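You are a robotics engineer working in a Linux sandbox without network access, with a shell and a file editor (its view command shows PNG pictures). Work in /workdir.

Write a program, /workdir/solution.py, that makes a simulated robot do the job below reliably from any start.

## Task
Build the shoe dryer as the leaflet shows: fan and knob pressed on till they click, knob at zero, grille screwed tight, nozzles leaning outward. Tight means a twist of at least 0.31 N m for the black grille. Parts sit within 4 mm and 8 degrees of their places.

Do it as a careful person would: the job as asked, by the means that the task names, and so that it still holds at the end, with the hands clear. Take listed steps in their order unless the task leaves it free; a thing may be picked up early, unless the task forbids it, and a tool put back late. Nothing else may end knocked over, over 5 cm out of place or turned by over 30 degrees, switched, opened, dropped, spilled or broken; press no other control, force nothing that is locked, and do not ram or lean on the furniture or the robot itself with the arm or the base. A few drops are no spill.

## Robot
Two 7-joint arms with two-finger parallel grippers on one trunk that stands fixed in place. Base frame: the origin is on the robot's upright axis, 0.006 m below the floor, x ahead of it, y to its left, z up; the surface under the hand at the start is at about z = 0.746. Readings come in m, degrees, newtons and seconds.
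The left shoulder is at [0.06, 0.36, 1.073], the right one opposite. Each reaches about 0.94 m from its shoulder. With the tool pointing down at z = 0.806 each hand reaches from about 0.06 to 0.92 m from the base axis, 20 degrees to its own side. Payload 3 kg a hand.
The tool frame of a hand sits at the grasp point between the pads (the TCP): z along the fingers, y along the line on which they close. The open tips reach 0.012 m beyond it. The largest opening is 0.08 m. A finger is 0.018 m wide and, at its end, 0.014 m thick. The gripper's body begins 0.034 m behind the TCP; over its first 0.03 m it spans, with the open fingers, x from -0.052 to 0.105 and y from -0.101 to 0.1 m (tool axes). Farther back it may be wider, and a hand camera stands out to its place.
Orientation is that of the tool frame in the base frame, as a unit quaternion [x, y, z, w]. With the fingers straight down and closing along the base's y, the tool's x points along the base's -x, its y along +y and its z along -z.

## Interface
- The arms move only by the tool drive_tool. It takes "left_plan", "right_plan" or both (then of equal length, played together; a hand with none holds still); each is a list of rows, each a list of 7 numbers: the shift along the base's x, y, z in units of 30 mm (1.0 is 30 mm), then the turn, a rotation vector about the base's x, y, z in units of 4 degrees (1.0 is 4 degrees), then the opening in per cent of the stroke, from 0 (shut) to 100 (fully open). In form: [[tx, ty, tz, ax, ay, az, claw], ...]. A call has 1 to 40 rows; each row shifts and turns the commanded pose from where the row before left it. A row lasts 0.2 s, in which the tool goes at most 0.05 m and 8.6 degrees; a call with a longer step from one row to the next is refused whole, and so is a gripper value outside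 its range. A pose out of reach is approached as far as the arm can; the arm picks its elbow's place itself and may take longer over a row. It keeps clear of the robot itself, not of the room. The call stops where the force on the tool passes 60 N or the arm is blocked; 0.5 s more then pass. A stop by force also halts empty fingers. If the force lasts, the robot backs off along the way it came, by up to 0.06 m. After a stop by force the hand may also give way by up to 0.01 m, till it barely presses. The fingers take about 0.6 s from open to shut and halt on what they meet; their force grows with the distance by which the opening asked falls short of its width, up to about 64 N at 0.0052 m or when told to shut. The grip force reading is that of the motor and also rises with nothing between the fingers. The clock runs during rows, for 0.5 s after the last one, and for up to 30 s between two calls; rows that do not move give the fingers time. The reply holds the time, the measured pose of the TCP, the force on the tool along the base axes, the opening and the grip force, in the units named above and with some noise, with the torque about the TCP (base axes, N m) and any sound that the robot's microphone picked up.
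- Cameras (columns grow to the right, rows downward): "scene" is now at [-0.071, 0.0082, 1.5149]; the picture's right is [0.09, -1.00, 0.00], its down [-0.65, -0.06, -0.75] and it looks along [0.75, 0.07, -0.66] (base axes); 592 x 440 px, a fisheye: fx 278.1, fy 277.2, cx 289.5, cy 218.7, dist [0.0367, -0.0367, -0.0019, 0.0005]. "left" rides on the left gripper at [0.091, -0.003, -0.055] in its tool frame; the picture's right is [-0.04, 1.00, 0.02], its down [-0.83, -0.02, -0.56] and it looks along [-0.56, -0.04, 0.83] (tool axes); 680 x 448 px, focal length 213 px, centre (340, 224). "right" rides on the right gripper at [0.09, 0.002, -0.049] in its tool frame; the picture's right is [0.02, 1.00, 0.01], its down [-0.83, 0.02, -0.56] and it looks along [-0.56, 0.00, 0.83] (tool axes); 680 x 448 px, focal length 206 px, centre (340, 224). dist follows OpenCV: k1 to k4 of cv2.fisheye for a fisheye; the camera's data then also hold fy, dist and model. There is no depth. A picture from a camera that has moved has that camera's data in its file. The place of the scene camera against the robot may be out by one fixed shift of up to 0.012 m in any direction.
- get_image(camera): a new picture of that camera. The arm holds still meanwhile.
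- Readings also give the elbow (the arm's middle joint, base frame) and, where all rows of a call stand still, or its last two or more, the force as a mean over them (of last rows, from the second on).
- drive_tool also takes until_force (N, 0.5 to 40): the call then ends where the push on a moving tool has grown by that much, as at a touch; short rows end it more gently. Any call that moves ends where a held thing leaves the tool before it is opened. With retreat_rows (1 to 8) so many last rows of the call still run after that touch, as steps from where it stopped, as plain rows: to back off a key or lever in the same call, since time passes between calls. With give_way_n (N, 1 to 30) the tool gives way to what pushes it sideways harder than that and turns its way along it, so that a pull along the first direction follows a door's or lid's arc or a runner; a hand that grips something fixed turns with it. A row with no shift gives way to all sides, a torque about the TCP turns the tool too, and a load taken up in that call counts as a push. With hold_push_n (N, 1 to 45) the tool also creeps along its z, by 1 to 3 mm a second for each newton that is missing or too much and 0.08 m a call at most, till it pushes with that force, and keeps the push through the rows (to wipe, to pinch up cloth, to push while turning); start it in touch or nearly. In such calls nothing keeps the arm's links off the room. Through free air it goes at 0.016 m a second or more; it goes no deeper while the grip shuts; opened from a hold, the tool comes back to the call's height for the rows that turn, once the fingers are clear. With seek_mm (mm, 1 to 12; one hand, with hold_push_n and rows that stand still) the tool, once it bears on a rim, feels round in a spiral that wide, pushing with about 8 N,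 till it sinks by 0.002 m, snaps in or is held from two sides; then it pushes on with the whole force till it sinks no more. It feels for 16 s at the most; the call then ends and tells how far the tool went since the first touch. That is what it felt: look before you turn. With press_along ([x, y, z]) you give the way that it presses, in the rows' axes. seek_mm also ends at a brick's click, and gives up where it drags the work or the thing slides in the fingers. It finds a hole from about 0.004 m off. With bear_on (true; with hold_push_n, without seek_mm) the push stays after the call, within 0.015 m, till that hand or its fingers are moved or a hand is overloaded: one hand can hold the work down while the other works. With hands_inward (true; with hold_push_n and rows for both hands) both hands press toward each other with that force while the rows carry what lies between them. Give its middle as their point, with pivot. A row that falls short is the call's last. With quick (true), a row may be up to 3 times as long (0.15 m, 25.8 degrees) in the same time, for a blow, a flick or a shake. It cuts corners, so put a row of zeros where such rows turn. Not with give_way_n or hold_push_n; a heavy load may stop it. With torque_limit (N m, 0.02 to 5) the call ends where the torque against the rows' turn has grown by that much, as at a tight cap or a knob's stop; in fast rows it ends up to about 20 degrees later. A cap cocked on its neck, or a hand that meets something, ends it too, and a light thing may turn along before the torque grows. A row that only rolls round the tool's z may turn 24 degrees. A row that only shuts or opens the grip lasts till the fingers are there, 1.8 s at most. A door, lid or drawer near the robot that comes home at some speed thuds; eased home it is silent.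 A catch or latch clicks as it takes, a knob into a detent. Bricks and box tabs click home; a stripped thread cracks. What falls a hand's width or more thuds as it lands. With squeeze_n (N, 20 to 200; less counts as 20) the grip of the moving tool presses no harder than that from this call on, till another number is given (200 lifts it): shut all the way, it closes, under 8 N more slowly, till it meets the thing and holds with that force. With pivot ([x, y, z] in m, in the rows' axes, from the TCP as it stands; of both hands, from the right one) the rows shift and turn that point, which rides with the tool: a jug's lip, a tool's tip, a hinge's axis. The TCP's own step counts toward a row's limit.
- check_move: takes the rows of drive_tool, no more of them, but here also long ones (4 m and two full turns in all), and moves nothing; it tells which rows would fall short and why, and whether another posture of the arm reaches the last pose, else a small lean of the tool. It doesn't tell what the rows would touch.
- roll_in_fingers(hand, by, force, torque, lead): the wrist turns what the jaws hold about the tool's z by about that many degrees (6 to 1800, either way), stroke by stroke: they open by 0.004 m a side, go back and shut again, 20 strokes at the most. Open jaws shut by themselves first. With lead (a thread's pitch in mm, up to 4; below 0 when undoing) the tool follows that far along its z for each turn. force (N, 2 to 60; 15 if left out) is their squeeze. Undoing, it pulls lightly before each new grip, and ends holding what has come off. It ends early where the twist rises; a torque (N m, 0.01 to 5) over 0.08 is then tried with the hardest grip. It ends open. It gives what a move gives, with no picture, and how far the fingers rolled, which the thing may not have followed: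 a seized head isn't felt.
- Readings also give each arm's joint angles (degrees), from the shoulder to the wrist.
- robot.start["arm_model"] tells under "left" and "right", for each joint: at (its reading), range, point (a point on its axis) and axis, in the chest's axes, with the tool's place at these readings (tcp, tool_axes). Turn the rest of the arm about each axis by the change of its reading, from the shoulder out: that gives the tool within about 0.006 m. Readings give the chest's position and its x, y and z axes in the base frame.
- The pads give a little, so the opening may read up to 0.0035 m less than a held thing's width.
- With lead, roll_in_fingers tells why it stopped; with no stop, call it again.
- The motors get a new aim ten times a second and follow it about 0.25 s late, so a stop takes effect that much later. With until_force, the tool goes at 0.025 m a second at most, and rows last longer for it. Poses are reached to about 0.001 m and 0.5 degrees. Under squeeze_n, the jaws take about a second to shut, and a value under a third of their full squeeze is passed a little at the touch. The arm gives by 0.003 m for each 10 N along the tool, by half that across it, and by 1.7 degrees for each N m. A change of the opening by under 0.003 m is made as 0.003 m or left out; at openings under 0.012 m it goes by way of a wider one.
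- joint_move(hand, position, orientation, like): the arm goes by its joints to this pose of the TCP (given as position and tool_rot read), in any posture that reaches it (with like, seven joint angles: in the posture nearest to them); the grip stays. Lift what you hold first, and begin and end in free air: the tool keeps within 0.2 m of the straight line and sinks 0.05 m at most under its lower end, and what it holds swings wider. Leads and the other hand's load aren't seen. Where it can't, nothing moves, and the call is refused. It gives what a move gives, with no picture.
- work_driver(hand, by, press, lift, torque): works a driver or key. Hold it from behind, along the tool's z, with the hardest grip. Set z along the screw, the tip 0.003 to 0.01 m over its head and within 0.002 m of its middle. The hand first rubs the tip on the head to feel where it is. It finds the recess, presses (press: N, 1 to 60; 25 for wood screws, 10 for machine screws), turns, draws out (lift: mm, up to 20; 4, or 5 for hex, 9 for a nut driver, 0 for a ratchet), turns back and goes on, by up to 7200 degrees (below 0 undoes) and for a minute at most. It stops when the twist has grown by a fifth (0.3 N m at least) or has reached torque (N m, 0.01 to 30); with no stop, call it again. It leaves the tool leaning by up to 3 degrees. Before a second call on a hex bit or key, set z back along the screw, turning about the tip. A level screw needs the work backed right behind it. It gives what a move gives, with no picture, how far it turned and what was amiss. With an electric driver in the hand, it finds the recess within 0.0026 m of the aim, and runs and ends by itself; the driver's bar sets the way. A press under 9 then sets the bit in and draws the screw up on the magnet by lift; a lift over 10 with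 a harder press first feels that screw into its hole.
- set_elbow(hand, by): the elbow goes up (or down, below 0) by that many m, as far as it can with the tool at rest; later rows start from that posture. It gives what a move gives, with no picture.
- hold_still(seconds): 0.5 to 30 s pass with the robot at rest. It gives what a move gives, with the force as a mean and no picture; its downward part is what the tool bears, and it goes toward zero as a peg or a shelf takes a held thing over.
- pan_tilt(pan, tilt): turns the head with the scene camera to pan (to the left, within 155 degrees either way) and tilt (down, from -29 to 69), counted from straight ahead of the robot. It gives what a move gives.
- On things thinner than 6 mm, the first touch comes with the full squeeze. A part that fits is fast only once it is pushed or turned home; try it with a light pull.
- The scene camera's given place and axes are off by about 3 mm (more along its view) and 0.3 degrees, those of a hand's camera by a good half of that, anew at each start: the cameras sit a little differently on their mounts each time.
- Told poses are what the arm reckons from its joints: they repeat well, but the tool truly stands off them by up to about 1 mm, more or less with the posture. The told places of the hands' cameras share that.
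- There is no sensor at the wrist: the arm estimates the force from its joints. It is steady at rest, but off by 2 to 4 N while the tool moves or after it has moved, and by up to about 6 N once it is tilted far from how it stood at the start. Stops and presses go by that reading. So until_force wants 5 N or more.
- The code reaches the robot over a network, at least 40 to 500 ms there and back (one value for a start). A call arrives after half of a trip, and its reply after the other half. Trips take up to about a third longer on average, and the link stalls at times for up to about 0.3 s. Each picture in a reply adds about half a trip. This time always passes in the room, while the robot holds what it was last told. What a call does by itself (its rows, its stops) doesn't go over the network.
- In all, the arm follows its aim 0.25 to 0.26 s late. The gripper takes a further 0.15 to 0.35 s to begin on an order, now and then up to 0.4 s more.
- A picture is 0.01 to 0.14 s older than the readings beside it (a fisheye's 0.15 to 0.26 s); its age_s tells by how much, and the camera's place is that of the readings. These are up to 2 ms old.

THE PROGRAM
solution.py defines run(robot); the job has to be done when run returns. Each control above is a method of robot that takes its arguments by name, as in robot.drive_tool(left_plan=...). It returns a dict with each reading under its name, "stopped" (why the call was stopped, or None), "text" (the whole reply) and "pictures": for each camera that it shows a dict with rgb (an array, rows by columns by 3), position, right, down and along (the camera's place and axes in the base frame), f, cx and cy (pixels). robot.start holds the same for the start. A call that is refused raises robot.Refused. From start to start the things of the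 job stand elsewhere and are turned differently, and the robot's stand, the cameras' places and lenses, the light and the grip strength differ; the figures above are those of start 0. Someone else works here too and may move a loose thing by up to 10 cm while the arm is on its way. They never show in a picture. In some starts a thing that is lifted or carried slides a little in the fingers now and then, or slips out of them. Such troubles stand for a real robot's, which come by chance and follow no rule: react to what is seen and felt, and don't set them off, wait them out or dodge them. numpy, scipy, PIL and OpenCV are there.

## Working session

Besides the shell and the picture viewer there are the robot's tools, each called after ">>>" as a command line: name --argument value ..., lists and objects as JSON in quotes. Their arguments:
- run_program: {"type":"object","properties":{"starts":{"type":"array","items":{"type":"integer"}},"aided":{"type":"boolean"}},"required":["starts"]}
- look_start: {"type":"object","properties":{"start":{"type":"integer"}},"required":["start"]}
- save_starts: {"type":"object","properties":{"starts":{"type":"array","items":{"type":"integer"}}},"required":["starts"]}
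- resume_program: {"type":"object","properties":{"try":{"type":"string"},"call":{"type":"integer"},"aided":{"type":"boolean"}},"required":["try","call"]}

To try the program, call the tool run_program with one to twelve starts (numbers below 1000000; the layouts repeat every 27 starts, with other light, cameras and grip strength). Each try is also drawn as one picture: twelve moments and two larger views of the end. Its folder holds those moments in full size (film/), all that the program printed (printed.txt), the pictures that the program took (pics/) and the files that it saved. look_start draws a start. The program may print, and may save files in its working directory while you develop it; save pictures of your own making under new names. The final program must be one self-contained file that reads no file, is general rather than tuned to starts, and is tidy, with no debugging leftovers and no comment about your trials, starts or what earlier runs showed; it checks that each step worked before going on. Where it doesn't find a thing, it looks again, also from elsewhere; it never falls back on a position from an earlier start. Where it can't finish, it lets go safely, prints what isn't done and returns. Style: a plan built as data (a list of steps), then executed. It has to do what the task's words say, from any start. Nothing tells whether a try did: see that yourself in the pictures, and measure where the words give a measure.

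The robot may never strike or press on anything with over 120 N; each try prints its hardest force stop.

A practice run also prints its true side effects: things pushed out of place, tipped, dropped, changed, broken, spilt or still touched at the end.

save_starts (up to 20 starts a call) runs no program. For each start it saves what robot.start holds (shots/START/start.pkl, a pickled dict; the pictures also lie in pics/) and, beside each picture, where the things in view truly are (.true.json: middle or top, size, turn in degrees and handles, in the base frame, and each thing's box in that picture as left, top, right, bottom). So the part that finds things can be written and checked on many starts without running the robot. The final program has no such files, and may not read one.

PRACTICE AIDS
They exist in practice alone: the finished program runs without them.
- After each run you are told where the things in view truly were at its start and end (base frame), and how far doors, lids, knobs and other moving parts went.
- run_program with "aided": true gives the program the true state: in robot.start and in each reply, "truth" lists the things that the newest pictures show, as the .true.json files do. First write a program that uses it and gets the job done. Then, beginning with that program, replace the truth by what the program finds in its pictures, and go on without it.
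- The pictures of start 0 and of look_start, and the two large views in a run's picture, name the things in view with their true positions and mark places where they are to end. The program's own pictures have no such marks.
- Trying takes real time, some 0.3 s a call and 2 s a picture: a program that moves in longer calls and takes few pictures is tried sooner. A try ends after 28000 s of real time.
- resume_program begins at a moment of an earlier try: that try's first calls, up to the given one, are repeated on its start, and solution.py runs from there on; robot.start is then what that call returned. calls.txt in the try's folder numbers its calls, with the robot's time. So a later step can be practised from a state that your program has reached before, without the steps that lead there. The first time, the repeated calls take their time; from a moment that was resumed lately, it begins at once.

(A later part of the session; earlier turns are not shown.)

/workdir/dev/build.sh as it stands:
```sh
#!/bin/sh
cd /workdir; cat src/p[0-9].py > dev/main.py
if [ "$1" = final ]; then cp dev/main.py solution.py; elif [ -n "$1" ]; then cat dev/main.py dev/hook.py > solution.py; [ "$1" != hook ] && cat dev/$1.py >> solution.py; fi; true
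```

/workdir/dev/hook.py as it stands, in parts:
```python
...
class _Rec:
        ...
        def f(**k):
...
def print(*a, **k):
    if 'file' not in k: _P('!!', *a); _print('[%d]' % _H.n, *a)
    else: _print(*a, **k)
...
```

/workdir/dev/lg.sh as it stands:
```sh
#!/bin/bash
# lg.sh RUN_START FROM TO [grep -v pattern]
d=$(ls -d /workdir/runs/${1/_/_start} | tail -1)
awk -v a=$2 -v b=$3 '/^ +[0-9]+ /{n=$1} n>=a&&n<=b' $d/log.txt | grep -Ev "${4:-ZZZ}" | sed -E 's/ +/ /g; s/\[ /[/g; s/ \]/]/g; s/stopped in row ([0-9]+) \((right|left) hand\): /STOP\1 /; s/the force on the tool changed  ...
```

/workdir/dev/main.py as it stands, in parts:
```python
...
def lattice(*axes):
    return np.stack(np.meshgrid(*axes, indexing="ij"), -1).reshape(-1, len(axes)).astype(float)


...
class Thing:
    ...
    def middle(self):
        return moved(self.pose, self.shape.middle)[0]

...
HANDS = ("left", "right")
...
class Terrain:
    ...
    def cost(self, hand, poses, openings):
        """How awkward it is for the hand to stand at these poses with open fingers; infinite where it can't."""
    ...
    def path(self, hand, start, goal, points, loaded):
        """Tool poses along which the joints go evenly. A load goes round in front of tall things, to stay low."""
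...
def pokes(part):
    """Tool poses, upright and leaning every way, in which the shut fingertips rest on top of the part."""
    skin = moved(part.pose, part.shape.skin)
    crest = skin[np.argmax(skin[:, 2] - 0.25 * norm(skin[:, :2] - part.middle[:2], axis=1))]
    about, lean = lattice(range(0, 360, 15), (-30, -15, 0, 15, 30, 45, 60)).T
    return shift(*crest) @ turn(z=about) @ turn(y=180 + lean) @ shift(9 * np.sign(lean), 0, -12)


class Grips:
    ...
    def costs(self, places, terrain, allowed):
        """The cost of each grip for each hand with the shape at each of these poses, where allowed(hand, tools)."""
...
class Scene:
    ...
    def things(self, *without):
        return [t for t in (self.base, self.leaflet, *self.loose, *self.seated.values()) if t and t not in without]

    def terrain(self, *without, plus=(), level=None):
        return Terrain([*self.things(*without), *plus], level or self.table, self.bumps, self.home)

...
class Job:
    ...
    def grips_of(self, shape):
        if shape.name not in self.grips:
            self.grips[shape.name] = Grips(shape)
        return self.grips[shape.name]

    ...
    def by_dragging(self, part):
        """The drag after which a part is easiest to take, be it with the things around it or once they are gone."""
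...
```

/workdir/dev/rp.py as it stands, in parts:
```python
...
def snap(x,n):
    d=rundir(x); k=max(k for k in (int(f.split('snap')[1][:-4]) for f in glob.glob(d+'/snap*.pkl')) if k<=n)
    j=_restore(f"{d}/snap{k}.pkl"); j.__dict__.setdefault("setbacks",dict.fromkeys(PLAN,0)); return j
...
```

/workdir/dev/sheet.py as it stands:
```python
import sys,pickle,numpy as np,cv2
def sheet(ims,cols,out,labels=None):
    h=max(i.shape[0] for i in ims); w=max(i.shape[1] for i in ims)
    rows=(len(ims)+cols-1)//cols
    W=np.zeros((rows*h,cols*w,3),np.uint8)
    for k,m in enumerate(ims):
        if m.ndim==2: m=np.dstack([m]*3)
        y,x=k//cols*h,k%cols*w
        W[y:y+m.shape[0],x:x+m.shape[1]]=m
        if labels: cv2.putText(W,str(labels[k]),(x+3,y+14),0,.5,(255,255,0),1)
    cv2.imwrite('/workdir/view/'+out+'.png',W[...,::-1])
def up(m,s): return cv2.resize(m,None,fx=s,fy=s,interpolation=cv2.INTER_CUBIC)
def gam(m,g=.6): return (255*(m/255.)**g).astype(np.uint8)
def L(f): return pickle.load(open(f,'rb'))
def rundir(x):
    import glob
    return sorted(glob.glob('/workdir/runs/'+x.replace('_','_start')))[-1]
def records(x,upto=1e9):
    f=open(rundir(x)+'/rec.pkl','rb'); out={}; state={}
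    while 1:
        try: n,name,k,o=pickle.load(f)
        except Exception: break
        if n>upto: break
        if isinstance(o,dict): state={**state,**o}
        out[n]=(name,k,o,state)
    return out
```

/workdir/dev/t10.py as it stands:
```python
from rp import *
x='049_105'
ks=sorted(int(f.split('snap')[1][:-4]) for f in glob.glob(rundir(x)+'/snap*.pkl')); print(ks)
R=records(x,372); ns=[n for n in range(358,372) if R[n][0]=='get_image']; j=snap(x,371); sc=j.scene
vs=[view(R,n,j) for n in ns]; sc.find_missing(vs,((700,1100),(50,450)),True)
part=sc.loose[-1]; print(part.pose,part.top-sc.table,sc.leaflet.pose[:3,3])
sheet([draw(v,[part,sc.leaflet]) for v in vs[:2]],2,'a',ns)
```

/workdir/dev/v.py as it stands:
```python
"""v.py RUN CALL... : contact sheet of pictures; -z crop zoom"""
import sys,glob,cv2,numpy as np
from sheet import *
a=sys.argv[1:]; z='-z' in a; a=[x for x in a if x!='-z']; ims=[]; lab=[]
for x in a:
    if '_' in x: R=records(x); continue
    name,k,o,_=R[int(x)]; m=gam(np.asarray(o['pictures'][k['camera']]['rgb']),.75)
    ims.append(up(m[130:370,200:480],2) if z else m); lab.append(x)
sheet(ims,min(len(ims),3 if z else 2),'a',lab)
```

```bash
cd /workdir/dev; W=260 ./lg.sh 049_105 256 267; echo; W=220 ./lg.sh 049_104 462 502; cat rp.py
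```

```text
 257 img left lifts_alone/watch/look
 held cartridge 0.5 0.58 [-0. 0.2 0. -0.1 -0. -0.] 
 LOAD 1.1 stays 0.52 cartridge free foot 8.6 []
 258 t353 L carry/travel/drive 7 [54.5 221.1 87.5] -> [682. 176.4 908.3] F [0.4 -0.3 -1.3] Tz -0.04 w23.5 E40
 259 t354 L carry/travel/drive 6 [-32.5 210.6 -9.6] -> [649. 386.6 898.5] F [-0.6 0.6 -2.4] Tz -0.05 w23.5 E30
 260 t355 L travel/reach/drive 1 [0.2 0.1 -10.9] -> [649.4 386.8 887.4] F [0.2 0.3 -1.5] Tz 0.05 w23.5 E30
 261 img left insert/watch/look
 held cartridge 0.6 0.64 [-0.1 -0.1 -0. 0. -0. -0.] 
 follow base 0.56 [-0.4 -0.3 -0.1 -0. -0. -0.] 
 262 t357 L insert/reach/drive 3 [-0.2 -0.1 -28.6] -> [649.6 386.6 859.6] F [0.5 0.5 -0.6] Tz 0.14 w23.5 E38
 263 img left insert/watch/look
 held cartridge 0.59 0.68 [0.3 0.1 0.2 -0. 0. 0.] 
 follow base 0.55 [-0.4 0.6 -0. -0. -0. -0.] 
 264 t359 L insert/lower/drive 10 [-0.4 0.4 -45.1] until_force=6 -> [649.5 387.1 821.6] F [0.3 -0.2 -0.1] Tz 0.12 w23.5 E42 stops so far: 1, the hardest at 60 N STOP10 the force on the tool passed its limit at 60 N (the readings are from after the stop); the c
 short 7.5
 265 t360 L release/lift_off/grip 1 [0. 0. 0.] -> [649.5 387.1 821.5] F [0.6 -0.2 -1.] Tz 0.15 w33.3 E42 stops so far: 1, the hardest at 60 N
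 266 t361 L lift_off/back_out/drive 3 [0.2 0.1 36.] -> [649.5 386.8 857.6] F [-0.5 0.6 -0.9] Tz -0.04 w33.3 E38 stops so far: 1, the hardest at 60 N
 267 img left gauge/watch/look
 follow base 0.54 [0.1 -0.4 0.1 -0. -0. -0.] 
 follow cartridge 0.88 [0. 0.1 -0.6 -0.2 -0.1 0.] 
 gauge -0.6
== STEP second cartridge 0 call 267 t 361.4 cpu 110
 ROUTE cartridge [866.8 -32.4 780.4] pick right g253 lean30 set_down right g253 lean30

 463 img left lifts_alone/watch/look
 held long duct 0.35 0.44 [0.2 4.1 -1. -2. 1.1 0.1] 
 LOAD 0.7 stays 0.74 long duct free foot -0.1 []
 464 t742 L carry/travel/drive 5 [113.2 23.7 85.7] -> [537.9 275. 972.5] F [-1.1 -0.2 -0.9] Tz 0.02 w26.9 E1
 465 t743 L carry/travel/drive 3 [100. 49.3 13.] -> [638.1 324.3 985.3] F [0.9 -0.9 -1.] Tz 0.07 w26.9 E12
 466 t745 L carry/travel/drive 3 [79.2 70.5 -11.1] -> [716.9 395.4 974.3] F [-0.3 -0.8 0.1] Tz 0.01 w26.9 E19
 467 t746 L travel/reach/drive 1 [0. -0.1 -3.] -> [716.8 394.6 971.6] F [-0.1 -1.6 -3.1] Tz 0.17 w26.9 E18
 468 img left insert/watch/look
 held long duct 0.52 0.54 [0.2 -0. 0.1 0. 0. 0.] 
 follow base 0.58 [-0.1 0.1 0. 0. -0. 0.] 
 469 t747 L insert/reach/drive 2 [-0. -0. -16.9] -> [716.9 394.6 954.] F [1. 0.2 -0.8] Tz 0.11 w26.9 E19
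 470 img left insert/watch/look
 held long duct 0.53 0.54 [-0.1 -0.2 -0.1 0. 0. 0.4] 
 follow base 0.58 [-0. 0.1 0. -0. -0. -0.] 
 471 t749 L insert/lower/drive 7 [0.1 0.2 -33.6] until_force=6 -> [717.2 394.8 946.4] F [1. -0.7 -0.1] Tz 0.12 w26.9 E20 STOP4 force
 short 25.5
 472 t766 L insert/push 3 [0. 0. 0.] hold_push_n=7.2 seek_mm=4 -> [717.5 394.3 946.3] F [0.8 0.7 4.5] Tz 0.06 w26.8 E17 the left tool went since the first touch: [0.0, -0.0003, -0.0001]
 473 t767 L insert/bear 1 [-0. 0. 1.4] -> [717.2 393.8 946.3] F [1.3 -0.3 4.5] Tz 0.01 w26.8 E17
 474 t768 L insert/bear 1 [0. -0. 1.4] -> [717.2 394.1 946.3] F [1.3 -0.7 1.3] Tz 0.02 w26.8 E17
 475 t769 L insert/drive 2 [0. 0. 8.2] until_force=8 -> [716.5 394.5 952.4] F [2.8 -1.7 -1.2] Tz -0.07 w26.8 E17
 476 img left insert/watch/look
 held long duct 0.54 0.55 [0.1 -0.6 0. 0.2 0. 0.3] 
 follow base 0.57 [0. -0. -0. -0. -0. 0.] 
 477 t771 L insert/reach/drive 1 [0.3 0.7 2.1] -> [717.1 395.6 954.6] F [1.3 -1.3 -2.8] Tz 0.02 w26.8 E17
 478 t772 L insert/lower/drive 7 [-0.1 -0.1 -33.7] until_force=6 -> [717.2 395.1 946.4] F [-0.2 -0.4 0.3] Tz 0.12 w26.8 E17 stops so far: 1, the hardest at 60 N STOP4 the force on the tool passed its limit at 60 N (the r
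 short 25.5
 479 t789 L insert/push 3 [0. 0. 0.] hold_push_n=5.2 seek_mm=4 -> [718.4 395.9 946.7] F [-0.8 -4.1 4.8] Tz 0.01 w26.8 E16 the left tool went since the first touch: [0.0011, 0.0011, 0.0002] stops so far: 1, the hardest at
 480 t790 L insert/bear 1 [-0.2 -0.2 2.] -> [718.1 396. 946.7] F [-0.8 -1.6 -1.4] Tz -0.02 w26.8 E16 stops so far: 1, the hardest at 60 N
 481 t792 L insert/drive 2 [0. 0. 7.8] until_force=8 -> [717.8 396.4 953.7] F [2.3 -4.1 -1.] Tz 0.04 w26.8 E15 stops so far: 1, the hardest at 60 N
 482 img left insert/watch/look
 held long duct 0.53 0.55 [0.2 0.2 0.1 0.1 0. 0.1] 
 follow base 0.59 [-0.1 0.2 -0. -0. -0. 0.] 
 483 t793 L insert/reach/drive 1 [-1.5 -1.8 0.3] -> [716.5 394.7 953.9] F [0.7 -4.5 -0.8] Tz -0.01 w26.8 E16 stops so far: 1, the hardest at 60 N
 484 t794 L insert/lower/drive 7 [0. -0.1 -33.5] until_force=6 -> [716.8 394.9 946.4] F [-0.3 -3.4 -1.8] Tz -0.02 w26.8 E15 stops so far: 1, the hardest at 60 N STOP4 force
 short 25.5
 485 t812 L insert/push 3 [0. 0. 0.] hold_push_n=7.2 seek_mm=4 -> [721. 393.8 946.6] F [-6.7 -2.7 5.] Tz 0.14 w26.8 E13 the left tool went since the first touch: [0.0041, -0.0014, 0.0002] stops so far: 1, the hardest at 
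 486 t812 L insert/bear 1 [-0.6 0.1 1.5] -> [720.6 393.4 946.6] F [-4.9 -3.3 2.5] Tz 0.11 w26.8 E14 stops so far: 1, the hardest at 60 N
 487 t814 L insert/bear 1 [-0.4 0.1 0.9] -> [720.5 393.3 946.6] F [-4.3 -3. 1.6] Tz 0.1 w26.8 E14 stops so far: 1, the hardest at 60 N
 488 t814 L insert/bear 1 [-0.4 0.1 0.6] -> [720.3 393.8 946.5] F [-3.3 -3.7 0.2] Tz 0.11 w26.8 E14 stops so far: 1, the hardest at 60 N
 489 t816 L insert/drive 2 [0.1 0.3 7.5] until_force=8 -> [720.8 393.7 952.2] F [-3.4 -2.7 -3.5] Tz 0.01 w26.8 E13 stops so far: 1, the hardest at 60 N
 490 img left insert/watch/look
 held long duct 0.54 0.56 [0.1 -1.1 0. 0.2 0. 0.] 
 follow base 0.59 [0.3 -0. -0. 0. -0. 0.] 
 491 t817 L insert/reach/drive 1 [-3.4 0.7 2.4] -> [716.9 394.3 955.] F [-2.1 -3.9 -1.7] Tz 0.02 w26.8 E14 stops so far: 1, the hardest at 60 N
 492 t818 L insert/reach/drive 1 [0.1 0. -0.1] -> [717. 394.2 955.2] F [-3. -2.5 -1.1] Tz 0.1 w26.8 E13 stops so far: 1, the hardest at 60 N
 493 t819 L insert/reach/drive 1 [0.1 0. -0.2] -> [718.3 393.8 955.6] F [-3. -2.3 -1.5] Tz -0.16 w26.8 E13 stops so far: 1, the hardest at 60 N
 494 t820 L insert/lower/drive 7 [-0.2 0.1 -33.9] until_force=6 -> [717.9 394. 946.2] F [-2.3 -3.4 -0.5] Tz 0.03 w26.8 E14 stops so far: 1, the hardest at 60 N STOP4 force
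 short 25.3
 495 t837 L insert/push 3 [0. 0. 0.] hold_push_n=6.5 seek_mm=4 -> [716.4 396.2 946.5] F [-0.6 -7. 5.5] Tz 0.05 w26.8 E11 the left tool went since the first touch: [-0.0016, 0.0024, 0.0004] stops so far: 1, the hardest at
 496 t838 L insert/bear 1 [0.2 -0.4 1.8] -> [716.8 396.3 946.5] F [0.2 -8. 0.8] Tz -0.05 w26.8 E11 stops so far: 1, the hardest at 60 N
 497 t839 L insert/bear 1 [0.3 -0.5 0.6] -> [716.8 396. 946.4] F [-0.6 -7.2 1.3] Tz -0.06 w26.8 E11 stops so far: 1, the hardest at 60 N
 498 t840 L insert/bear 1 [0.2 -0.4 0.7] -> [716.8 396. 946.4] F [-0.7 -6.8 -0.2] Tz -0.07 w26.8 E11 stops so far: 1, the hardest at 60 N
 499 t841 L insert/drive 2 [-0.1 0.3 7.6] until_force=8 -> [716.7 395.8 952.1] F [0.1 -6.3 -2.1] Tz -0.04 w26.8 E10 stops so far: 1, the hardest at 60 N
!! first long duct: the part does not go in
== STEP first long duct 1 call 499 t 841.1 cpu 157
 500 t842 L carry/travel/drive 1 [0. 0. 22.8] -> [716.8 398.7 975.6] F [0.8 -0.9 -0.7] Tz -0.01 w26.8 E11 stops so far: 1, the hardest at 60 N
 501 t844 L carry/travel/drive 3 [-82. -72.5 9.7] -> [634.7 326.3 986.1] F [1.3 0.3 -1.2] Tz 0.07 w26.8 E5 stops so far: 1, the hardest at 60 N
 502 t845 L carry/travel/drive 3 [-100.5 -48.3 -12.9] -> [534.1 278. 972.9] F [1.6 0.2 -1.6] Tz 0.02 w26.8 E1 stops so far: 1, the hardest at 60 N
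"""replay helpers: job=replay('014_10',snap,upto) runs the current code on recorded replies"""
import os; os.environ['OMP_NUM_THREADS']='1'; os.environ['OPENBLAS_NUM_THREADS']='1'
import sys,glob,time,pickle
from sheet import *
exec(compile(open('/workdir/dev/main.py').read(),'/workdir/dev/main.py','exec'))
exec(open('/workdir/dev/hook.py').read().split("_lk = likeness")[0])
_s=open('/workdir/dev/hook.py').read(); exec(_s[_s.index('def _restore'):_s.index("_wrap(Job, 'prepare'")])
np.set_printoptions(precision=2)
def snap(x,n):
    d=rundir(x); k=max(k for k in (int(f.split('snap')[1][:-4]) for f in glob.glob(d+'/snap*.pkl')) if k<=n)
    j=_restore(f"{d}/snap{k}.pkl"); j.__dict__.setdefault("setbacks",dict.fromkeys(PLAN,0)); return j
def view(R,n,job):
    name,k,o,st=R[n]; v=View(k['camera'],o['pictures'][k['camera']],st,job.rig.mounts); v.truth=o.get('truth'); return v
def true_thing(v,shape,near):
    c=[x for x in v.truth if _tn(shape.name) in x['name']]; x=min(c,key=lambda x:norm(np.array(x['centre'])*1000-near))
    return Thing(shape,shift(*np.array(x['centre'])*1000)@turn(z=x['yaw'])@shift(*-shape.middle))
def draw(v,things,z=1,crop=None,size=300,others=None,pad=12):
    lo=np.zeros(2,int); m=gam(v.rgb,.7)
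    if crop is not None:
        uv=v.pixel(moved(v.inward@crop.pose,crop.shape.corners)); lo=np.clip(uv.min(0)-pad,0,[650,420]).astype(int); hi=np.clip(uv.max(0)+pad,lo+20,[680,448]).astype(int)
        m=m[lo[1]:hi[1],lo[0]:hi[0]]; z=size/max(hi-lo)
    m=cv2.resize(m,None,fx=z,fy=z,interpolation=cv2.INTER_CUBIC)
    for t in things:
        o=Outline(t,v,[x for x in (others or things) if x is not t],0)
        for q in (v.pixel(o.points)-lo+.5)*z-.5: cv2.circle(m,tuple(np.round(q).astype(int).tolist()),0 if z<2.5 else 1,(255,0,0) if t.shape.name!='knob' else (0,0,255),-1)
    return m
```

```bash
cd /workdir/dev; W=200 ./lg.sh 049_104 448 463; W=200 ./lg.sh 049_104 503 545 | grep -v "travel"; python3 v.py 049_104 463 470 476 490
```

```text
 448 t723 R approach/park/straighten joint 1 [0 0 0] hand=right position=[0.34, -0.31, 1.09] orientation=[0.0, 1.0, 0.0, 6.123233995736766e-17] like=[10.124671655397805, -51.17291889290331, 0.0, 158.9
 449 t724 L approach/travel/drive 4 [76.3 -101.6 -50.6] -> [415.6 504.5 1039.3] F [2. 1.3 -1.7] Tz 0.18 w36.9 E192
 450 t726 L approach/travel/raise_elbow set_e 1 [0 0 0] hand=left by=0.053212797729959446 -> [416. 504.6 1039.4] F [1.7 -1.4 -2.4] Tz 0.06 w36.9 E66
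 451 t727 L approach/travel/drive 4 [30.1 -125.5 -56.5] -> [446.1 379.3 983.] F [-0.1 -1.1 -1.] Tz 0.04 w36.9 E31
 452 t729 L approach/travel/drive 4 [-22.4 -127. -55.2] -> [424. 252.4 927.1] F [1.5 0.9 -1.4] Tz 0.06 w36.9 E8
 453 t730 L travel/reach/drive 1 [-0.1 0. -5.2] -> [423.9 252.6 922.8] F [1.4 -1.1 0.8] Tz 0.14 w36.9 E7
 454 img left approach/watch/look
 follow long duct 0.76 [0.5 -1.1 -0. 0.1 0. 0.4] 
 455 t731 L approach/reach/drive 1 [0.4 -1.3 -17.1] -> [424.5 251.4 905.4] F [1.4 0.1 -0.4] Tz 0.13 w36.9 E6
 456 t733 L approach/lower/drive 8 [-0.1 -0.1 -35.8] until_force=6 -> [424.7 251.2 870.] F [1. 0.4 -0.3] Tz 0.15 w36.9 E2
 short 0.4
 457 img left approach/watch/look
 follow long duct 0.69 [-0.1 0.2 -0.1 0. 0. -0.2] 
 459 t737 L take_hold/close_on/grip 1 [0. 0. 0.] -> [424.5 251.3 869.9] F [1. 0.4 -0.4] Tz 0.13 w27.6 E2
 460 img left lifts_alone/watch/look
 held long duct 0.71 0.71 [-0. -0.3 -0. -0. 0. -0.2] 
 461 t738 L lifts_alone/reach/drive 3 [0.1 0.1 17.2] -> [424. 251.3 887.4] F [-0.4 -0.8 -2.2] Tz -0.03 w27.8 E4
 463 img left lifts_alone/watch/look
 held long duct 0.35 0.44 [0.2 4.1 -1. -2. 1.1 0.1] 
 LOAD 0.7 stays 0.74 long duct free foot -0.1 []
 505 t849 L let_go/lower/drive 9 [-0. 0.2 -40.3] until_force=6 -> [422.6 254.4 887.1] F [-0.1 0.4 -1.5] Tz 0.08 w26.8 E1 stops so far: 1, the hardest at 60 N STOP5 force
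 short 28.0
 506 t850 L release/lift_off/grip 1 [0. 0. 0.] -> [422.5 254.5 887.] F [0.1 0.3 -2.1] Tz 0.09 w36.9 E1 stops so far: 1, the hardest at 60 N
 507 t852 L lift_off/back_out/drive 5 [0.5 1.1 53.3] -> [422.6 255.7 941.] F [0.9 -1. -0.8] Tz -0.02 w36.9 E2 stops so far: 1, the hardest at 60 N
 511 t860 L withdraw/park/straighten joint 1 [0 0 0] hand=left position=[0.34, 0.60666581366981, 1.09] orientation=[0.0, 1.0, 0.0, 6.123233995736766e-17] like=[41.37841701911276, -32.03977400164081, 0
 516 img left look_around/look_at/look
 518 img left look_around/look_at/look
 521 img left look_around/look_at/look
 follow base 0.56 [-0.2 -0.4 0. -0. -0. -0.] 
 follow nozzle 0.45 [0. -0. -0. -0.3 -0.2 -0.3] 
 follow fan None [0. 0. 0. 0. 0. 0.] 
 follow filter 0.75 [0.1 0.2 -0.1 -0.2 -0.1 -0.1] 
 follow grille 0.48 [0. -0.1 0.1 -0. 0.2 0.6] 
 follow knob 0.76 [-0.2 0.2 -2.4 0. -0.3 -0.8] 
 follow cartridge 0.87 [-0.1 0. 0.5 -0.1 -0.1 0.] 
 follow cartridge 0.71 [0. 0. -0.1 -0.1 -0. 0.] 
 ROUTE long duct [423.5 253.1 836.4] pick left g60 lean5 insert left g60 lean5
 526 img left approach/watch/look
 follow long duct 0.21 [-2.4 -0.3 -0.1 0.4 -0.2 -3.] 
 527 t884 L approach/reach/drive 1 [-3.1 -1.3 -17.1] -> [420.1 251.5 923.3] F [0.1 0. 0.8] Tz 0.01 w37.0 E31 stops so far: 1, the hardest at 60 N
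 528 t886 L approach/lower/drive 8 [0.3 0.4 -35.8] until_force=6 -> [421.3 251.8 887.9] F [1.5 0.3 2.1] Tz 0.21 w37.0 E17 stops so far: 1, the hardest at 60 N
 short 0.4
 529 img left approach/watch/look
 follow long duct 0.34 [-2.2 0.1 0.1 0.7 -0.4 -0.] 
 530 t887 L take_hold/reach/drive 1 [-3.2 -1.4 -0.] -> [417.5 250.1 888.2] F [-0.5 -1.6 1.5] Tz 0.0 w37.0 E18 stops so far: 1, the hardest at 60 N
 532 t890 L take_hold/close_on/grip 1 [0. 0. 0.] -> [417.1 249.3 888.1] F [-0.7 -1.6 2.7] Tz 0.04 w27.5 E18 stops so far: 1, the hardest at 60 N
 533 img left lifts_alone/watch/look
 held long duct 0.35 0.42 [0.2 0.5 -0. -0.4 0. 0.1] 
 534 t892 L lifts_alone/reach/drive 3 [-0.2 -0.7 17.3] -> [417. 249.6 904.9] F [0.5 -1.4 -1.6] Tz 0.08 w27.5 E23 stops so far: 1, the hardest at 60 N
 536 img left lifts_alone/watch/look
 held long duct 0.35 0.42 [1. 0.1 -3.4 -0.4 0.6 1.] 
 LOAD 2.9 stays 0.68 long duct free foot 17.6 []
!! first long duct: the part has left the fingers
== STEP first long duct 2 call 538 t 895.5 cpu 159
 544 t908 L withdraw/park/straighten joint 1 [0 0 0] hand=left position=[0.34, 0.60666581366981, 1.09] orientation=[0.0, 1.0, 0.0, 6.123233995736766e-17] like=[41.37841701911276, -32.03977400164081, 0
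```

View /workdir/view/a.png

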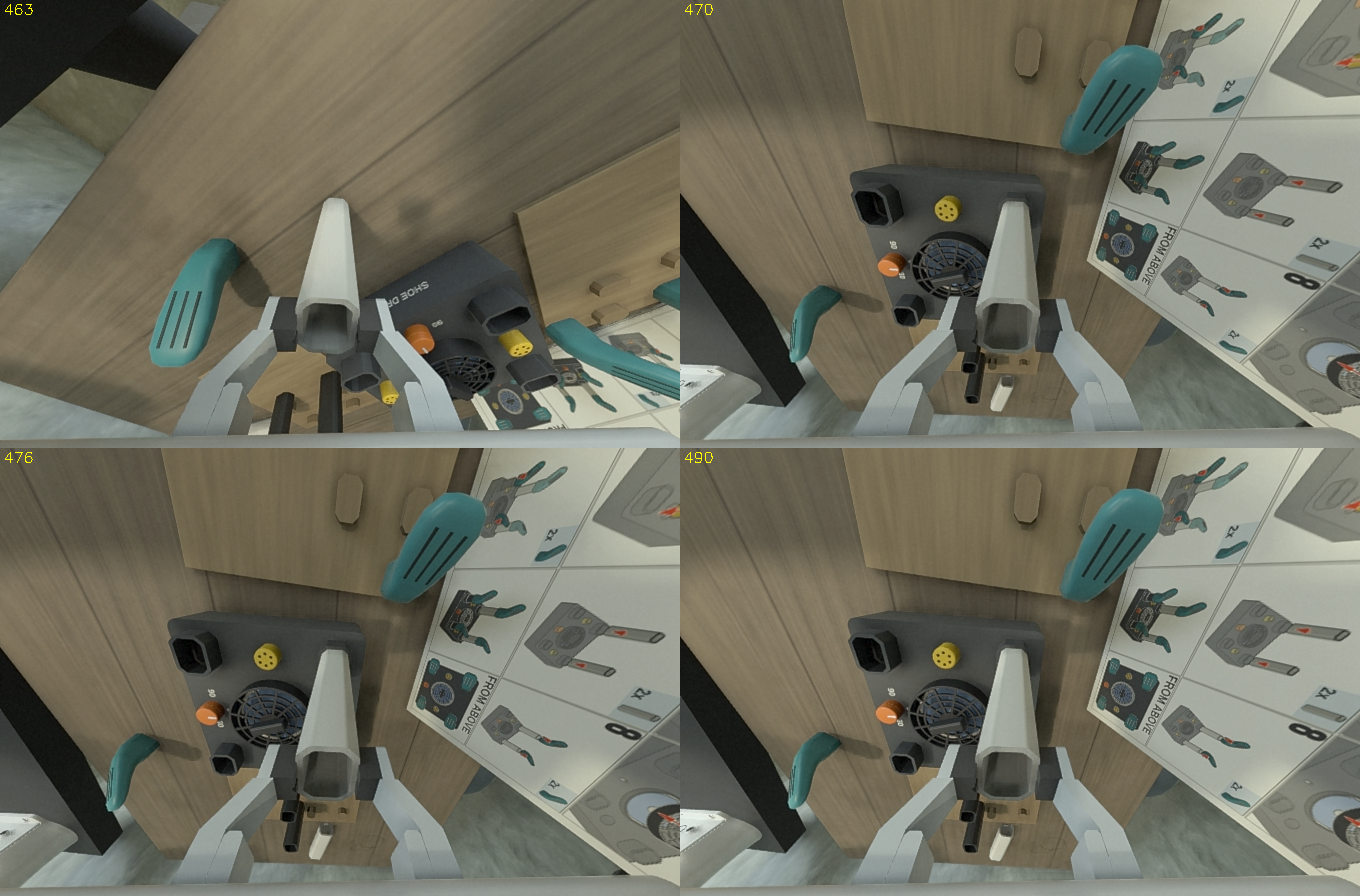

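```bash
cd /workdir/dev; sed -n '/^def fit/,/^def marking/p' ../src/p2.py; grep -n "held" hook.py | head -20
```

```text
def fit(thing, views, others, spread, anchor=None, search=True):
    """The thing with its edges laid on the pictures'. spread: how far it may be off, in the frame anchor."""
    anchor = shift(*thing.middle) if anchor is None else anchor
    spread, total = np.maximum(spread, 1e-3), np.zeros(6)
    fitted = Thing(thing.shape, thing.pose)
    for wide in (search, False):
        reach = 2.5 * (spread[:3].max() + np.radians(spread[3:].max()) * thing.shape.radius / 2)
        lines = outlines(fitted, views, others, reach if wide else 1)
        if not lines:
            break
        motions = [line.motion(anchor) for line in lines]
        change = best_guess(lines, motions, spread) if wide else np.zeros(6)
        motions = [np.hstack([motion, line.swelling(fitted.middle)]) for line, motion in zip(lines, motions)]
        change = least_squares(lines, motions, np.append(change, 0), np.append(0.7 * spread, 0.3 / thing.shape.radius),
                               np.append(-total, 0), (1.2, 1, 0.8, 0.6, 0.5, 0.5))[:6]
        fitted.pose = anchor @ frame(change) @ inv(anchor) @ fitted.pose
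        total += change
    return fitted


def likeness(thing, views, others, coloured=1):
    """From 0 to 1, how well the pictures show the thing; None where it is hidden. coloured: how much its colour counts."""
    lines = outlines(thing, views, others, 0)
    if sum(len(line.points) for line in lines) <= 0.3 * sum(len(line.points) for line in outlines(thing, views, [], 0)):
        return None
    edges = np.concatenate([(line.strength * np.exp(-line.offset ** 2 / max(1, line.zoom))).max(1) for line in lines])
    colour = [[0.5]]
    for view in (line.view for line in lines if coloured):
        points = moved(view.inward @ thing.pose, thing.shape.skin[:400])
        colour.append(view.sample(view.colours[thing.shape.kind.colour], points[view.visible(points, [thing, *others])]))
    return edges.mean() * (1 - coloured * ramp(np.concatenate(colour).mean(), 0.5, 0.05))


def marking(thing, views, others):
72:_wrap(Job, 'follow_held', lambda s, *a, **k: s.held.pose.copy(), lambda s, r, c, *a, **k: _P('      held', s.held.shape.name, _H.prev and round(float(_H.prev), 2), _H.last and round(float(_H.last), 2), way(c, s.held.pose), _err(s.carried)))
97:_wrap(Job, 'lifts_alone', None, lambda s, r, c, hand, *a: _P('      LOAD %.1f stays %.2f' % (s.rig.idle[hand][2] - _H.w[2], _H.gs), s.held.shape.name, 'free' if r else 'STUCK', 'foot %.1f' % (s.picked.foot - s.scene.table), [(x['name'][:3], round(1000 * (x['foot_top_z'][1] - x['foot_top_z'][0]))) for x in _H.truth or [] if 'board' in x['name']]))
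```

```bash
cd /workdir/dev; ./build.sh; cat > t11.py <<'E'
exec(open('t10.py').read())
scene=sc
terrains = scene.terrain(part, level=part.foot), scene.terrain(*scene.things(scene.leaflet), level=part.foot)
tools=pokes(part)
for t in terrains:
  for h in HANDS:
    c=t.cost(h,tools,np.zeros(len(tools))); print(h,(c<np.inf).sum(), c.min(), [(int(a),int(l)) for (a,l),cc in zip(lattice(range(0, 360, 15), (-30, -15, 0, 15, 30, 45, 60)),c) if cc<np.inf])
g=j.grips_of(part.shape)
for t in terrains: print(g.costs([part.pose],t,from_above).min(2))
print(sc.leaflet.pose, sc.base.pose)
print(j.by_dragging(part))
for t in sc.loose: print(t.shape.name,t.middle)
E
python3 t11.py
```

```text
[0, 116, 139, 198, 245, 267, 332, 357, 371, 389, 406, 423, 440, 456, 473, 491, 507, 525]
[[  0.99   0.     0.14 938.  ]
 [  0.14  -0.    -0.99 320.68]
 [ -0.     1.    -0.   761.47]
 [  0.     0.     0.     1.  ]] 27.06734729299683 [830.42 531.44 751.29]
left 0 inf []
right 0 inf []
left 0 inf []
right 0 inf []
[[inf inf]]
[[inf inf]]
[[  0.98  -0.19   0.   830.42]
 [  0.19   0.98   0.   531.44]
 [ -0.    -0.     1.   751.29]
 [  0.     0.     0.     1.  ]] [[  0.19   0.98   0.   664.9 ]
 [ -0.98   0.19  -0.   304.24]
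 [ -0.    -0.     1.   748.05]
 [  0.     0.     0.     1.  ]]
None
nozzle [668.78 523.96 807.86]
nozzle [640.99 650.64 806.28]
nozzle [716.98 708.82 808.14]
nozzle [732.17 553.38 807.66]
short duct [742.87  51.58 795.92]
short duct [716.18 133.13 797.1 ]
long duct [947.35 253.27 761.47]
```

View /workdir/view/a.png

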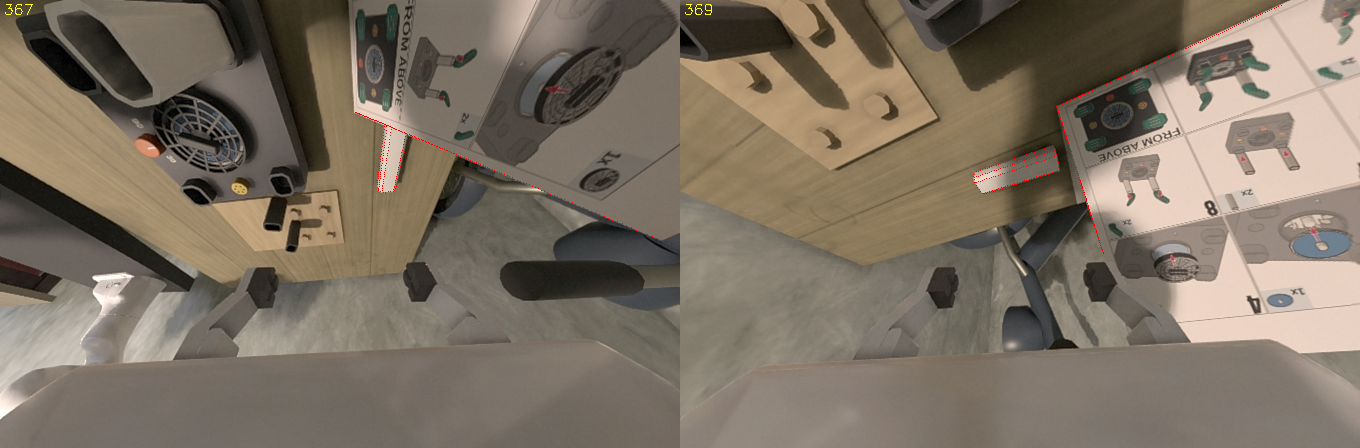

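```bash
cd /workdir/dev; ls ../runs/049_start105 | head -40; sed -n 40,76p ../runs/049_start105/log.txt | grep -v "travel\|img" | cut -c1-200; cat > t12.py <<'E'
from rp import *
for x in ['049_105']+[os.path.basename(d).replace('_start','_') for d in glob.glob('/workdir/runs/*_start*') if int(d.split('start')[1])%27==24]:
    try:
        ks=sorted(int(f.split('snap')[1][:-4]) for f in glob.glob(rundir(x)+'/snap*.pkl'))
        j=snap(x,ks[1]); print(x,[(t.middle.round()) for t in j.scene.loose if t.shape.name=='long duct'], j.scene.base.middle.round())
    except Exception as e: print(x,e)
E
python3 t12.py; ls ../shots
```

```text
calls.txt
film
film.png
log.txt
pics
printed.txt
rec.pkl
snap0.pkl
snap116.pkl
snap139.pkl
snap198.pkl
snap245.pkl
snap267.pkl
snap332.pkl
snap357.pkl
snap371.pkl
snap389.pkl
snap406.pkl
snap423.pkl
snap440.pkl
snap456.pkl
snap473.pkl
snap491.pkl
snap507.pkl
snap525.pkl
solution.py
      search leaflet (array([909.3, 546.5, 890.8]), '')
      search nozzle (array([668.8, 524. , 807.9]), '')
      search nozzle (array([641. , 650.6, 806.3]), '')
      search nozzle (array([717. , 708.8, 808.1]), '')
      search nozzle (array([732.2, 553.4, 807.7]), '')
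      search filter (array([505.9, 683.2, 764.5]), '')
      search knob (array([574. , 583.9, 765.1]), '')
      search fan (array([638.7,  64.4, 769.8]), '')
      search long duct (array([949.8, 253.6, 759.5]), '')
      search long duct (array([828.3,  57.7, 825.5]), '')
      search grille (array([516.5, 494.6, 772.8]), '')
      search short duct (array([742.9,  51.6, 795.9]), '')
      search short duct (array([716.2, 133.1, 797.1]), '')
      search cartridge (array([866.8, -32.4, 780.4]), '')
      search cartridge (array([627.2, -45.8, 781.2]), '')
  SURVEY scale 0.9721 table 748.0 [-2.8  1.8 -2.2 -0.3  0.1  0.1] [ 1.8  1.  -1.4 -0.  -0.1  0.1] []
  ROUTE fan [638.7  64.4 769.8] pick left g76 lean0 insert left g76 lean0
049_105 [array([950., 254., 759.]), array([828.,  58., 825.])] [665. 306. 790.]
038_51 [array([887., 240., 763.]), array([829.,  57., 825.])] [665. 305. 791.]
049_105 [array([950., 254., 759.]), array([828.,  58., 825.])] [665. 306. 790.]
021_24 [array([859., 239., 768.]), array([829.,  58., 826.])] [665. 306. 791.]
012_24 list index out of range
037_51 [array([887., 240., 763.]), array([828.,  57., 826.])] [665. 305. 790.]
043_78 [array([817., 233., 763.]), array([829.,  58., 825.])] [665. 306. 791.]
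0
1
10
11
12
13
14
15
16
17
18
19
2
20
21
22
23
24
25
26
27
28
29
3
30
31
4
5
54
55
6
7
8
9
```

>>> look_start --start 105

```text
time_s: 0.0
left_position: [0.4374, 0.3012, 1.0899]
left_tool_rot: [-0.001, 1.0, 0.001, 0.0]
left_contact_force: [0.0, 0.0, 0.0]
left_torque: [0.0, 0.0, 0.0]
left_gripper_width: 0.0799
left_gripper_force: 0.1
left_joint angles: [4.2, -30.3, 4.2, 145.7, 2.3, 64.6, 7.0]
left_elbow: [-0.029, 0.36, 1.3871]
right_position: [0.657, -0.0194, 1.0228]
right_tool_rot: [0.0, 1.0, 0.0, -0.001]
right_contact_force: [0.0, 0.0, 0.0]
right_torque: [0.0, 0.0, 0.0]
right_gripper_width: 0.0799
right_gripper_force: 0.1
right_joint angles: [25.8, 27.0, 4.8, 88.1, -2.4, 65.1, 31.1]
right_elbow: [0.2521, -0.2601, 1.317]
chest position: [-0.0, 0.0001, 1.073]
chest axes: [[1.0, 0.0, 0.0], [0.0, 1.0, 0.0], [0.0, 0.0, 1.0]]
head pan, tilt: [20.0, 47.4]
pictures: runs/050_start105/pics/000_scene.png, runs/050_start105/pics/000_right.png, runs/050_start105/pics/000_left.png
```

View /workdir/runs/050_start105/pics/000_scene.png

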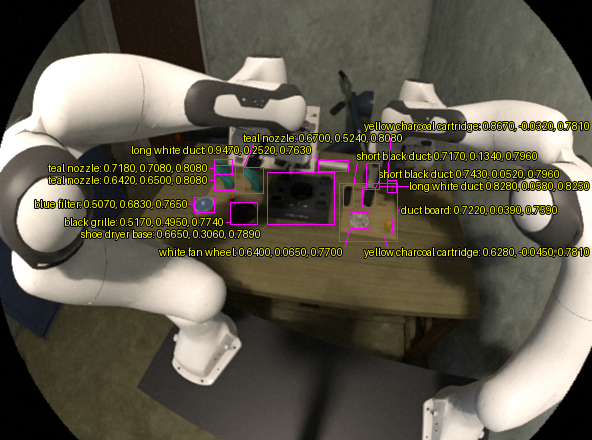

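```bash
cd /workdir/dev; cat > t13.py <<'E'
import glob,re,numpy as np
for d in sorted(glob.glob('/workdir/runs/04[69]_start*'))+sorted(glob.glob('/workdir/runs/043_start*')):
    L=open(d+'/log.txt').read().split('\n'); n=0; prev=None
    for l in L:
        m=re.match(r' *(\d+) ',l)
        if m: n=int(m.group(1)); last=l
        if 'ROUTE' in l: prev=None
        m=re.match(r' *held (\D+) ([\d.None]+) ([\d.None]+) \[(.*?)\]',l)
        if m:
            try: s=max(float(m.group(2)),float(m.group(3)))
            except: continue
            c=np.array(m.group(4).split(),float)
            if (prev and s<prev-0.15) or abs(c).max()>2.5: print(d[-12:],n,last.split()[3],m.group(1),prev,m.group(2),m.group(3),c)
            prev=s
E
python3 t13.py | cut -c1-170; grep -n "SURVEY\|!!\|== STEP" ../runs/049_start84/log.txt | head -20
```

```text
046_start100 216 set_down/watch/look knob 0.58 0.72 0.76 [ 0.6 -0.3  0.5 -2.   0.   3.5]
046_start100 456 insert/watch/look nozzle 0.57 0.34 0.6 [ 4.9 -0.3  0.2  0.1  3.8  0.7]
046_start102 560 insert/watch/look nozzle 0.6 0.41 0.6 [ 6.6 -0.1 -2.8 -0.   5.5  0.2]
046_start103 248 set_down/watch/look knob 0.46 0.58 0.65 [ -5.2   0.5   0.5   1.8 -11.6  -2. ]
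046_start103 476 insert/watch/look nozzle 0.66 0.47 0.68 [-5.   0.2  3.3 -0.1 -4.8  0.3]
046_start103 527 lifts_alone/watch/look short duct 0.45 0.26 0.35 [ 1.2 -0.2  9.2  0.1  1.  -0.1]
046_start103 532 insert/watch/look short duct 0.35 0.15 0.29 [-0.7 -0.3  3.5  0.  -0.6 -0.1]
046_start103 585 lifts_alone/watch/look short duct 0.56 0.26 0.45 [ 1.5 -0.5 11.   0.2  2.4 -0.4]
046_start107 132 insert/watch/look grille 0.47 0.31 0.44 [-0.1  0.   3.6 -0.  -0.3  0. ]
046_start107 497 insert/watch/look nozzle 0.48 0.24 0.44 [ 4.6  0.1  2.6  0.4  3.7 -0.6]
/046_start93 258 insert/watch/look knob 0.61 0.24 0.59 [ 0.  -0.5  1.9 -0.6 -0.9 -7.9]
/046_start93 592 hand_over/watch/look short duct 0.44 0.21 0.31 [-2.  -0.1  3.4  0.4 -5.6 -0.5]
/046_start93 659 insert/watch/look short duct 0.61 0.39 0.4 [ 0.1 -0.1  0.  -0.1  0.   0.1]
/046_start95 512 insert/watch/look short duct 0.53 0.36 0.37 [0.1 0.1 0.  0.  0.  0.2]
/046_start96 563 lifts_alone/watch/look nozzle 0.63 0.51 0.62 [-4.1  0.3  2.3  0.2 -3.8  0. ]
/046_start96 590 lifts_alone/watch/look nozzle 0.53 0.34 0.54 [ 3.9 -0.   1.   0.1  2.9  0.2]
/046_start97 408 insert/watch/look long duct 0.75 0.52 0.56 [-0.1  0.1 -0.  -0.1  0.  -0.5]
/046_start98 436 pick/work_off/look nozzle 0.41 0.2 0.38 [ 0.4 -1.8 -3.7  0.5 -0.3  0.7]
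/046_start98 448 lifts_alone/watch/look nozzle 0.38 0.16 0.38 [-0.2  0.1  3.6 -0.3  0.2  0.8]
/046_start98 457 insert/watch/look nozzle 0.4 0.22 0.3 [ 7.3  1.   3.5 -1.   7.1 -0.7]
/046_start98 461 insert/watch/look nozzle 0.3 0.15 0.35 [ 2.2  0.3  3.   0.7 -1.2 -0.8]
/046_start98 678 insert/watch/look short duct 0.65 0.33 0.25 [ 0.1 -0.3  0.1  0.1 -0.  -0.1]
/046_start98 698 lifts_alone/watch/look nozzle 0.62 0.43 0.6 [-5.2 -0.2  1.7  0.1 -2.8 -0. ]
049_start104 437 set_down/watch/look long duct 0.6 0.39 0.42 [-0.3  0.1 -0.2 -0.   0.   0.1]
049_start104 463 lifts_alone/watch/look long duct 0.71 0.35 0.44 [ 0.2  4.1 -1.  -2.   1.1  0.1]
049_start104 536 lifts_alone/watch/look long duct 0.42 0.35 0.42 [ 1.   0.1 -3.4 -0.4  0.6  1. ]
049_start104 566 lifts_alone/watch/look long duct 0.73 0.6 0.71 [ 0.2  0.3  4.  -1.  -0.7 -1. ]
/049_start81 259 insert/watch/look cartridge 0.62 0.52 0.73 [-0.2 -0.1  2.6  0.1  1.1 -0. ]
/049_start81 388 insert/watch/look nozzle 0.65 0.51 0.66 [0.8 0.1 2.8 0.2 0.4 0. ]
/049_start81 495 lifts_alone/watch/look nozzle 0.55 0.36 0.54 [-4.7 -0.2  2.3  0.3 -1.1  0.6]
/049_start82 638 lifts_alone/watch/look nozzle 0.52 0.38 0.52 [-2.9 -0.   1.9  1.3 -5.   1.5]
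/049_start82 653 lifts_alone/watch/look nozzle 0.5 0.41 0.52 [-2.9  0.5  2.  -0.  -6.  -0.2]
/049_start82 666 lifts_alone/watch/look nozzle 0.52 0.33 0.45 [ 3.3  0.3 -3.9 -0.1  1.6 -0.2]
/049_start82 669 lifts_alone/watch/look nozzle 0.45 0.4 0.48 [-3.7 -0.2  4.5 -0.1 -5.5 -0.4]
/049_start82 682 lifts_alone/watch/look nozzle 0.49 0.35 0.45 [ 5.2  0.7 -5.5 -0.   4.4 -0.1]
/049_start82 753 pick/work_off/look nozzle 0.47 0.35 0.47 [-1.9 -0.3  1.3 -0.4 -4.1 -2.2]
/049_start82 765 lifts_alone/watch/look nozzle 0.47 0.17 0.32 [-1.7  2.5 -3.8 -2.1 -1.1  1.5]
/049_start82 768 lifts_alone/watch/look nozzle 0.32 0.34 0.48 [ 0.6  4.4  2.8 -3.5 -1.1 -0.2]
/049_start83 741 insert/watch/look short duct 0.57 0.36 0.4 [-0.1  0.  -0.1 -0.1 -0.   0.2]
/049_start84 870 insert/watch/look nozzle 0.57 0.29 0.68 [-15.5   2.    9.7  -1.  -11.9   1. ]
/049_start87 152 insert/watch/look grille 0.42 0.18 0.33 [ 0.7 -0.1  4.3  0.1  0.6 -0. ]
/049_start88 238 insert/watch/look knob 0.7 0.48 0.48 [ -0.   -0.2  -0.    3.2  -0.  -18.4]
/049_start88 645 insert/watch/look short duct 0.61 0.43 0.44 [ 0.1 -0.6  0.1  0.2 -0.   0.1]
/049_start90 416 lifts_alone/watch/look nozzle None 0.59 0.67 [-0.1 -0.6  2.9  0.6 -1.9 -0.1]
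/043_start55 488 insert/watch/look nozzle 0.4 0.26 0.46 [ 3.6  0.   1.2 -0.   2.7  0.4]
/043_start55 635 insert/watch/look nozzle 0.6 0.43 0.69 [-7.7  0.2  3.8  0.2 -7.   0.6]
/043_start55 707 lifts_alone/watch/look nozzle 0.52 0.41 0.56 [-3.2 -0.7  2.5  1.4 -5.9  1.6]
/043_start55 755 lifts_alone/watch/look nozzle 0.53 0.43 0.53 [-3.8 -0.2  2.7  0.9 -5.9  1.6]
/043_start55 767 lifts_alone/watch/look nozzle 0.53 0.39 0.55 [ 3.   0.4  2.6  0.3 -0.   1. ]
/043_start55 771 pick/work_off/look nozzle 0.54 0.48 0.55 [-2.9 -0.1  1.9  0.4 -3.3  0.9]
/043_start55 808 lifts_alone/watch/look nozzle 0.5 0.45 0.52 [-3.5 -0.3  2.7  1.7 -4.4  1.6]
/043_start55 820 lifts_alone/watch/look nozzle 0.52 0.26 0.53 [ 3.9 -1.4  2.9  1.7  0.2  0.3]
/043_start55 824 pick/work_off/look nozzle 0.57 0.49 0.57 [-3.4 -0.3  2.1  0.4 -4.   0.9]
/043_start55 864 lifts_alone/watch/look nozzle 0.51 0.42 0.51 [-4.  -0.2  3.   0.7 -3.1  1.2]
/043_start61 367 lifts_alone/watch/look cartridge None 0.66 0.77 [-1.5 -0.6  2.7 -0.1  3.4  0.8]
/043_start61 393 hand_over/watch/look cartridge 0.82 0.55 0.69 [-2.7  0.6  2.3 -0.4 -4.3  0. ]
/043_start61 799 lifts_alone/watch/look nozzle 0.63 0.41 0.62 [-4.  -0.1  3.   0.6 -4.4  0.2]
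/043_start63 555 insert/watch/look nozzle 0.71 0.57 0.67 [-1.3 -0.1  2.9  0.3 -3.   0.3]
/043_start64 527 lifts_alone/watch/look nozzle 0.73 0.44 0.72 [-6.9  0.1  3.3 -0.  -6.6 -0.3]
/043_start64 632 pick/work_off/look nozzle 0.74 0.61 0.73 [-3.4 -0.4  1.9  0.3 -3.3  0. ]
/043_start65 470 lifts_alone/watch/look nozzle 0.48 0.29 0.5 [5.2 0.2 0.7 0.  3.6 0.4]
/043_start65 485 lifts_alone/watch/look nozzle 0.51 0.34 0.51 [ 5.5 -0.2  1.7  0.1  4.4 -0.6]
/043_start65 586 lifts_alone/watch/look nozzle 0.65 0.48 0.66 [-5.7  0.   2.5 -0.1 -3.8 -0.2]
/043_start65 601 lifts_alone/watch/look nozzle 0.66 0.48 0.68 [-6.3 -0.3  1.9  0.3 -4.6  0.1]
/043_start65 635 lifts_alone/watch/look nozzle 0.65 0.43 0.67 [-6.7  0.   2.6  0.3 -6.6  0.2]
/043_start65 675 lifts_alone/watch/look nozzle 0.47 0.31 0.47 [ 4.1  0.   2.   0.1  3.9 -0.1]
/043_start77 431 set_down/watch/look long duct 0.58 0.36 0.36 [-0.1  0.7 -0.  -0.   0.   0.1]
/043_start77 493 set_down/watch/look long duct 0.69 0.39 0.39 [-0.   0.1 -0.1  0.1  0.   0. ]
/043_start78 212 set_down/watch/look knob 0.73 0.72 0.76 [-0.1  0.1 -0.1 -1.  -0.   2.9]
/043_start79 254 set_down/watch/look knob 0.54 0.71 0.8 [ 0.5 -0.8  0.4  4.3  0.  -5.2]
/043_start79 536 hand_over/watch/look long duct 0.71 0.27 0.34 [  0.1  -1.    6.8   0.1 -15.6   1.7]
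/043_start79 633 lifts_alone/watch/look nozzle 0.57 0.36 0.55 [-5.5 -0.6  2.4  0.3 -3.8  0. ]
/043_start79 674 lifts_alone/watch/look nozzle 0.51 0.35 0.51 [ 2.8 -0.1  0.4 -0.   1.7 -0.4]
/043_start79 686 lifts_alone/watch/look nozzle 0.51 0.36 0.48 [ 3.3  0.9  1.5 -0.2  2.6  0. ]
/043_start79 845 lifts_alone/watch/look nozzle 0.6 0.45 0.63 [-6.3 -0.8  1.5  0.4 -3.8  0.3]
/043_start79 886 lifts_alone/watch/look nozzle 0.46 0.28 0.46 [ 3.7 -0.3  1.2  0.3  2.4 -0.1]
/043_start79 951 insert/watch/look nozzle 0.54 0.3 0.51 [ 4.7 -0.8  2.3  0.3  3.5  0.9]
1:== STEP fan 0 call 0 t 0 cpu 0
56:!! fan: the pictures do not agree on the base
57:== STEP fan 1 call 52 t 66.3 cpu 5
118:!! fan: the pictures do not agree on the base
119:== STEP fan 2 call 110 t 146.2 cpu 9
180:!! fan: the pictures do not agree on the base
181:== STEP fan 3 call 168 t 229.1 cpu 13
242:!! fan: the pictures do not agree on the base
243:== STEP fan 4 call 226 t 309.5 cpu 18
305:!! fan: the pictures do not agree on the base
306:== STEP fan 5 call 285 t 390.5 cpu 23
368:!! fan: the pictures do not agree on the base
369:== STEP fan 6 call 344 t 474.2 cpu 28
446:  SURVEY scale 0.9382 table 736.9 [ 1.5  5.4  2.4  0.5 -0.1  0.1] [-0.4 -1.7  1.7  0.   0.2 -0.2] []
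490:== STEP filter 0 call 433 t 617.3 cpu 126
527:== STEP grille 0 call 456 t 642.0 cpu 127
606:== STEP knob 0 call 513 t 746.1 cpu 130
686:== STEP first cartridge 0 call 574 t 821.4 cpu 134
732:== STEP second cartridge 0 call 606 t 860.0 cpu 136
780:== STEP first long duct 0 call 640 t 899.1 cpu 137
```

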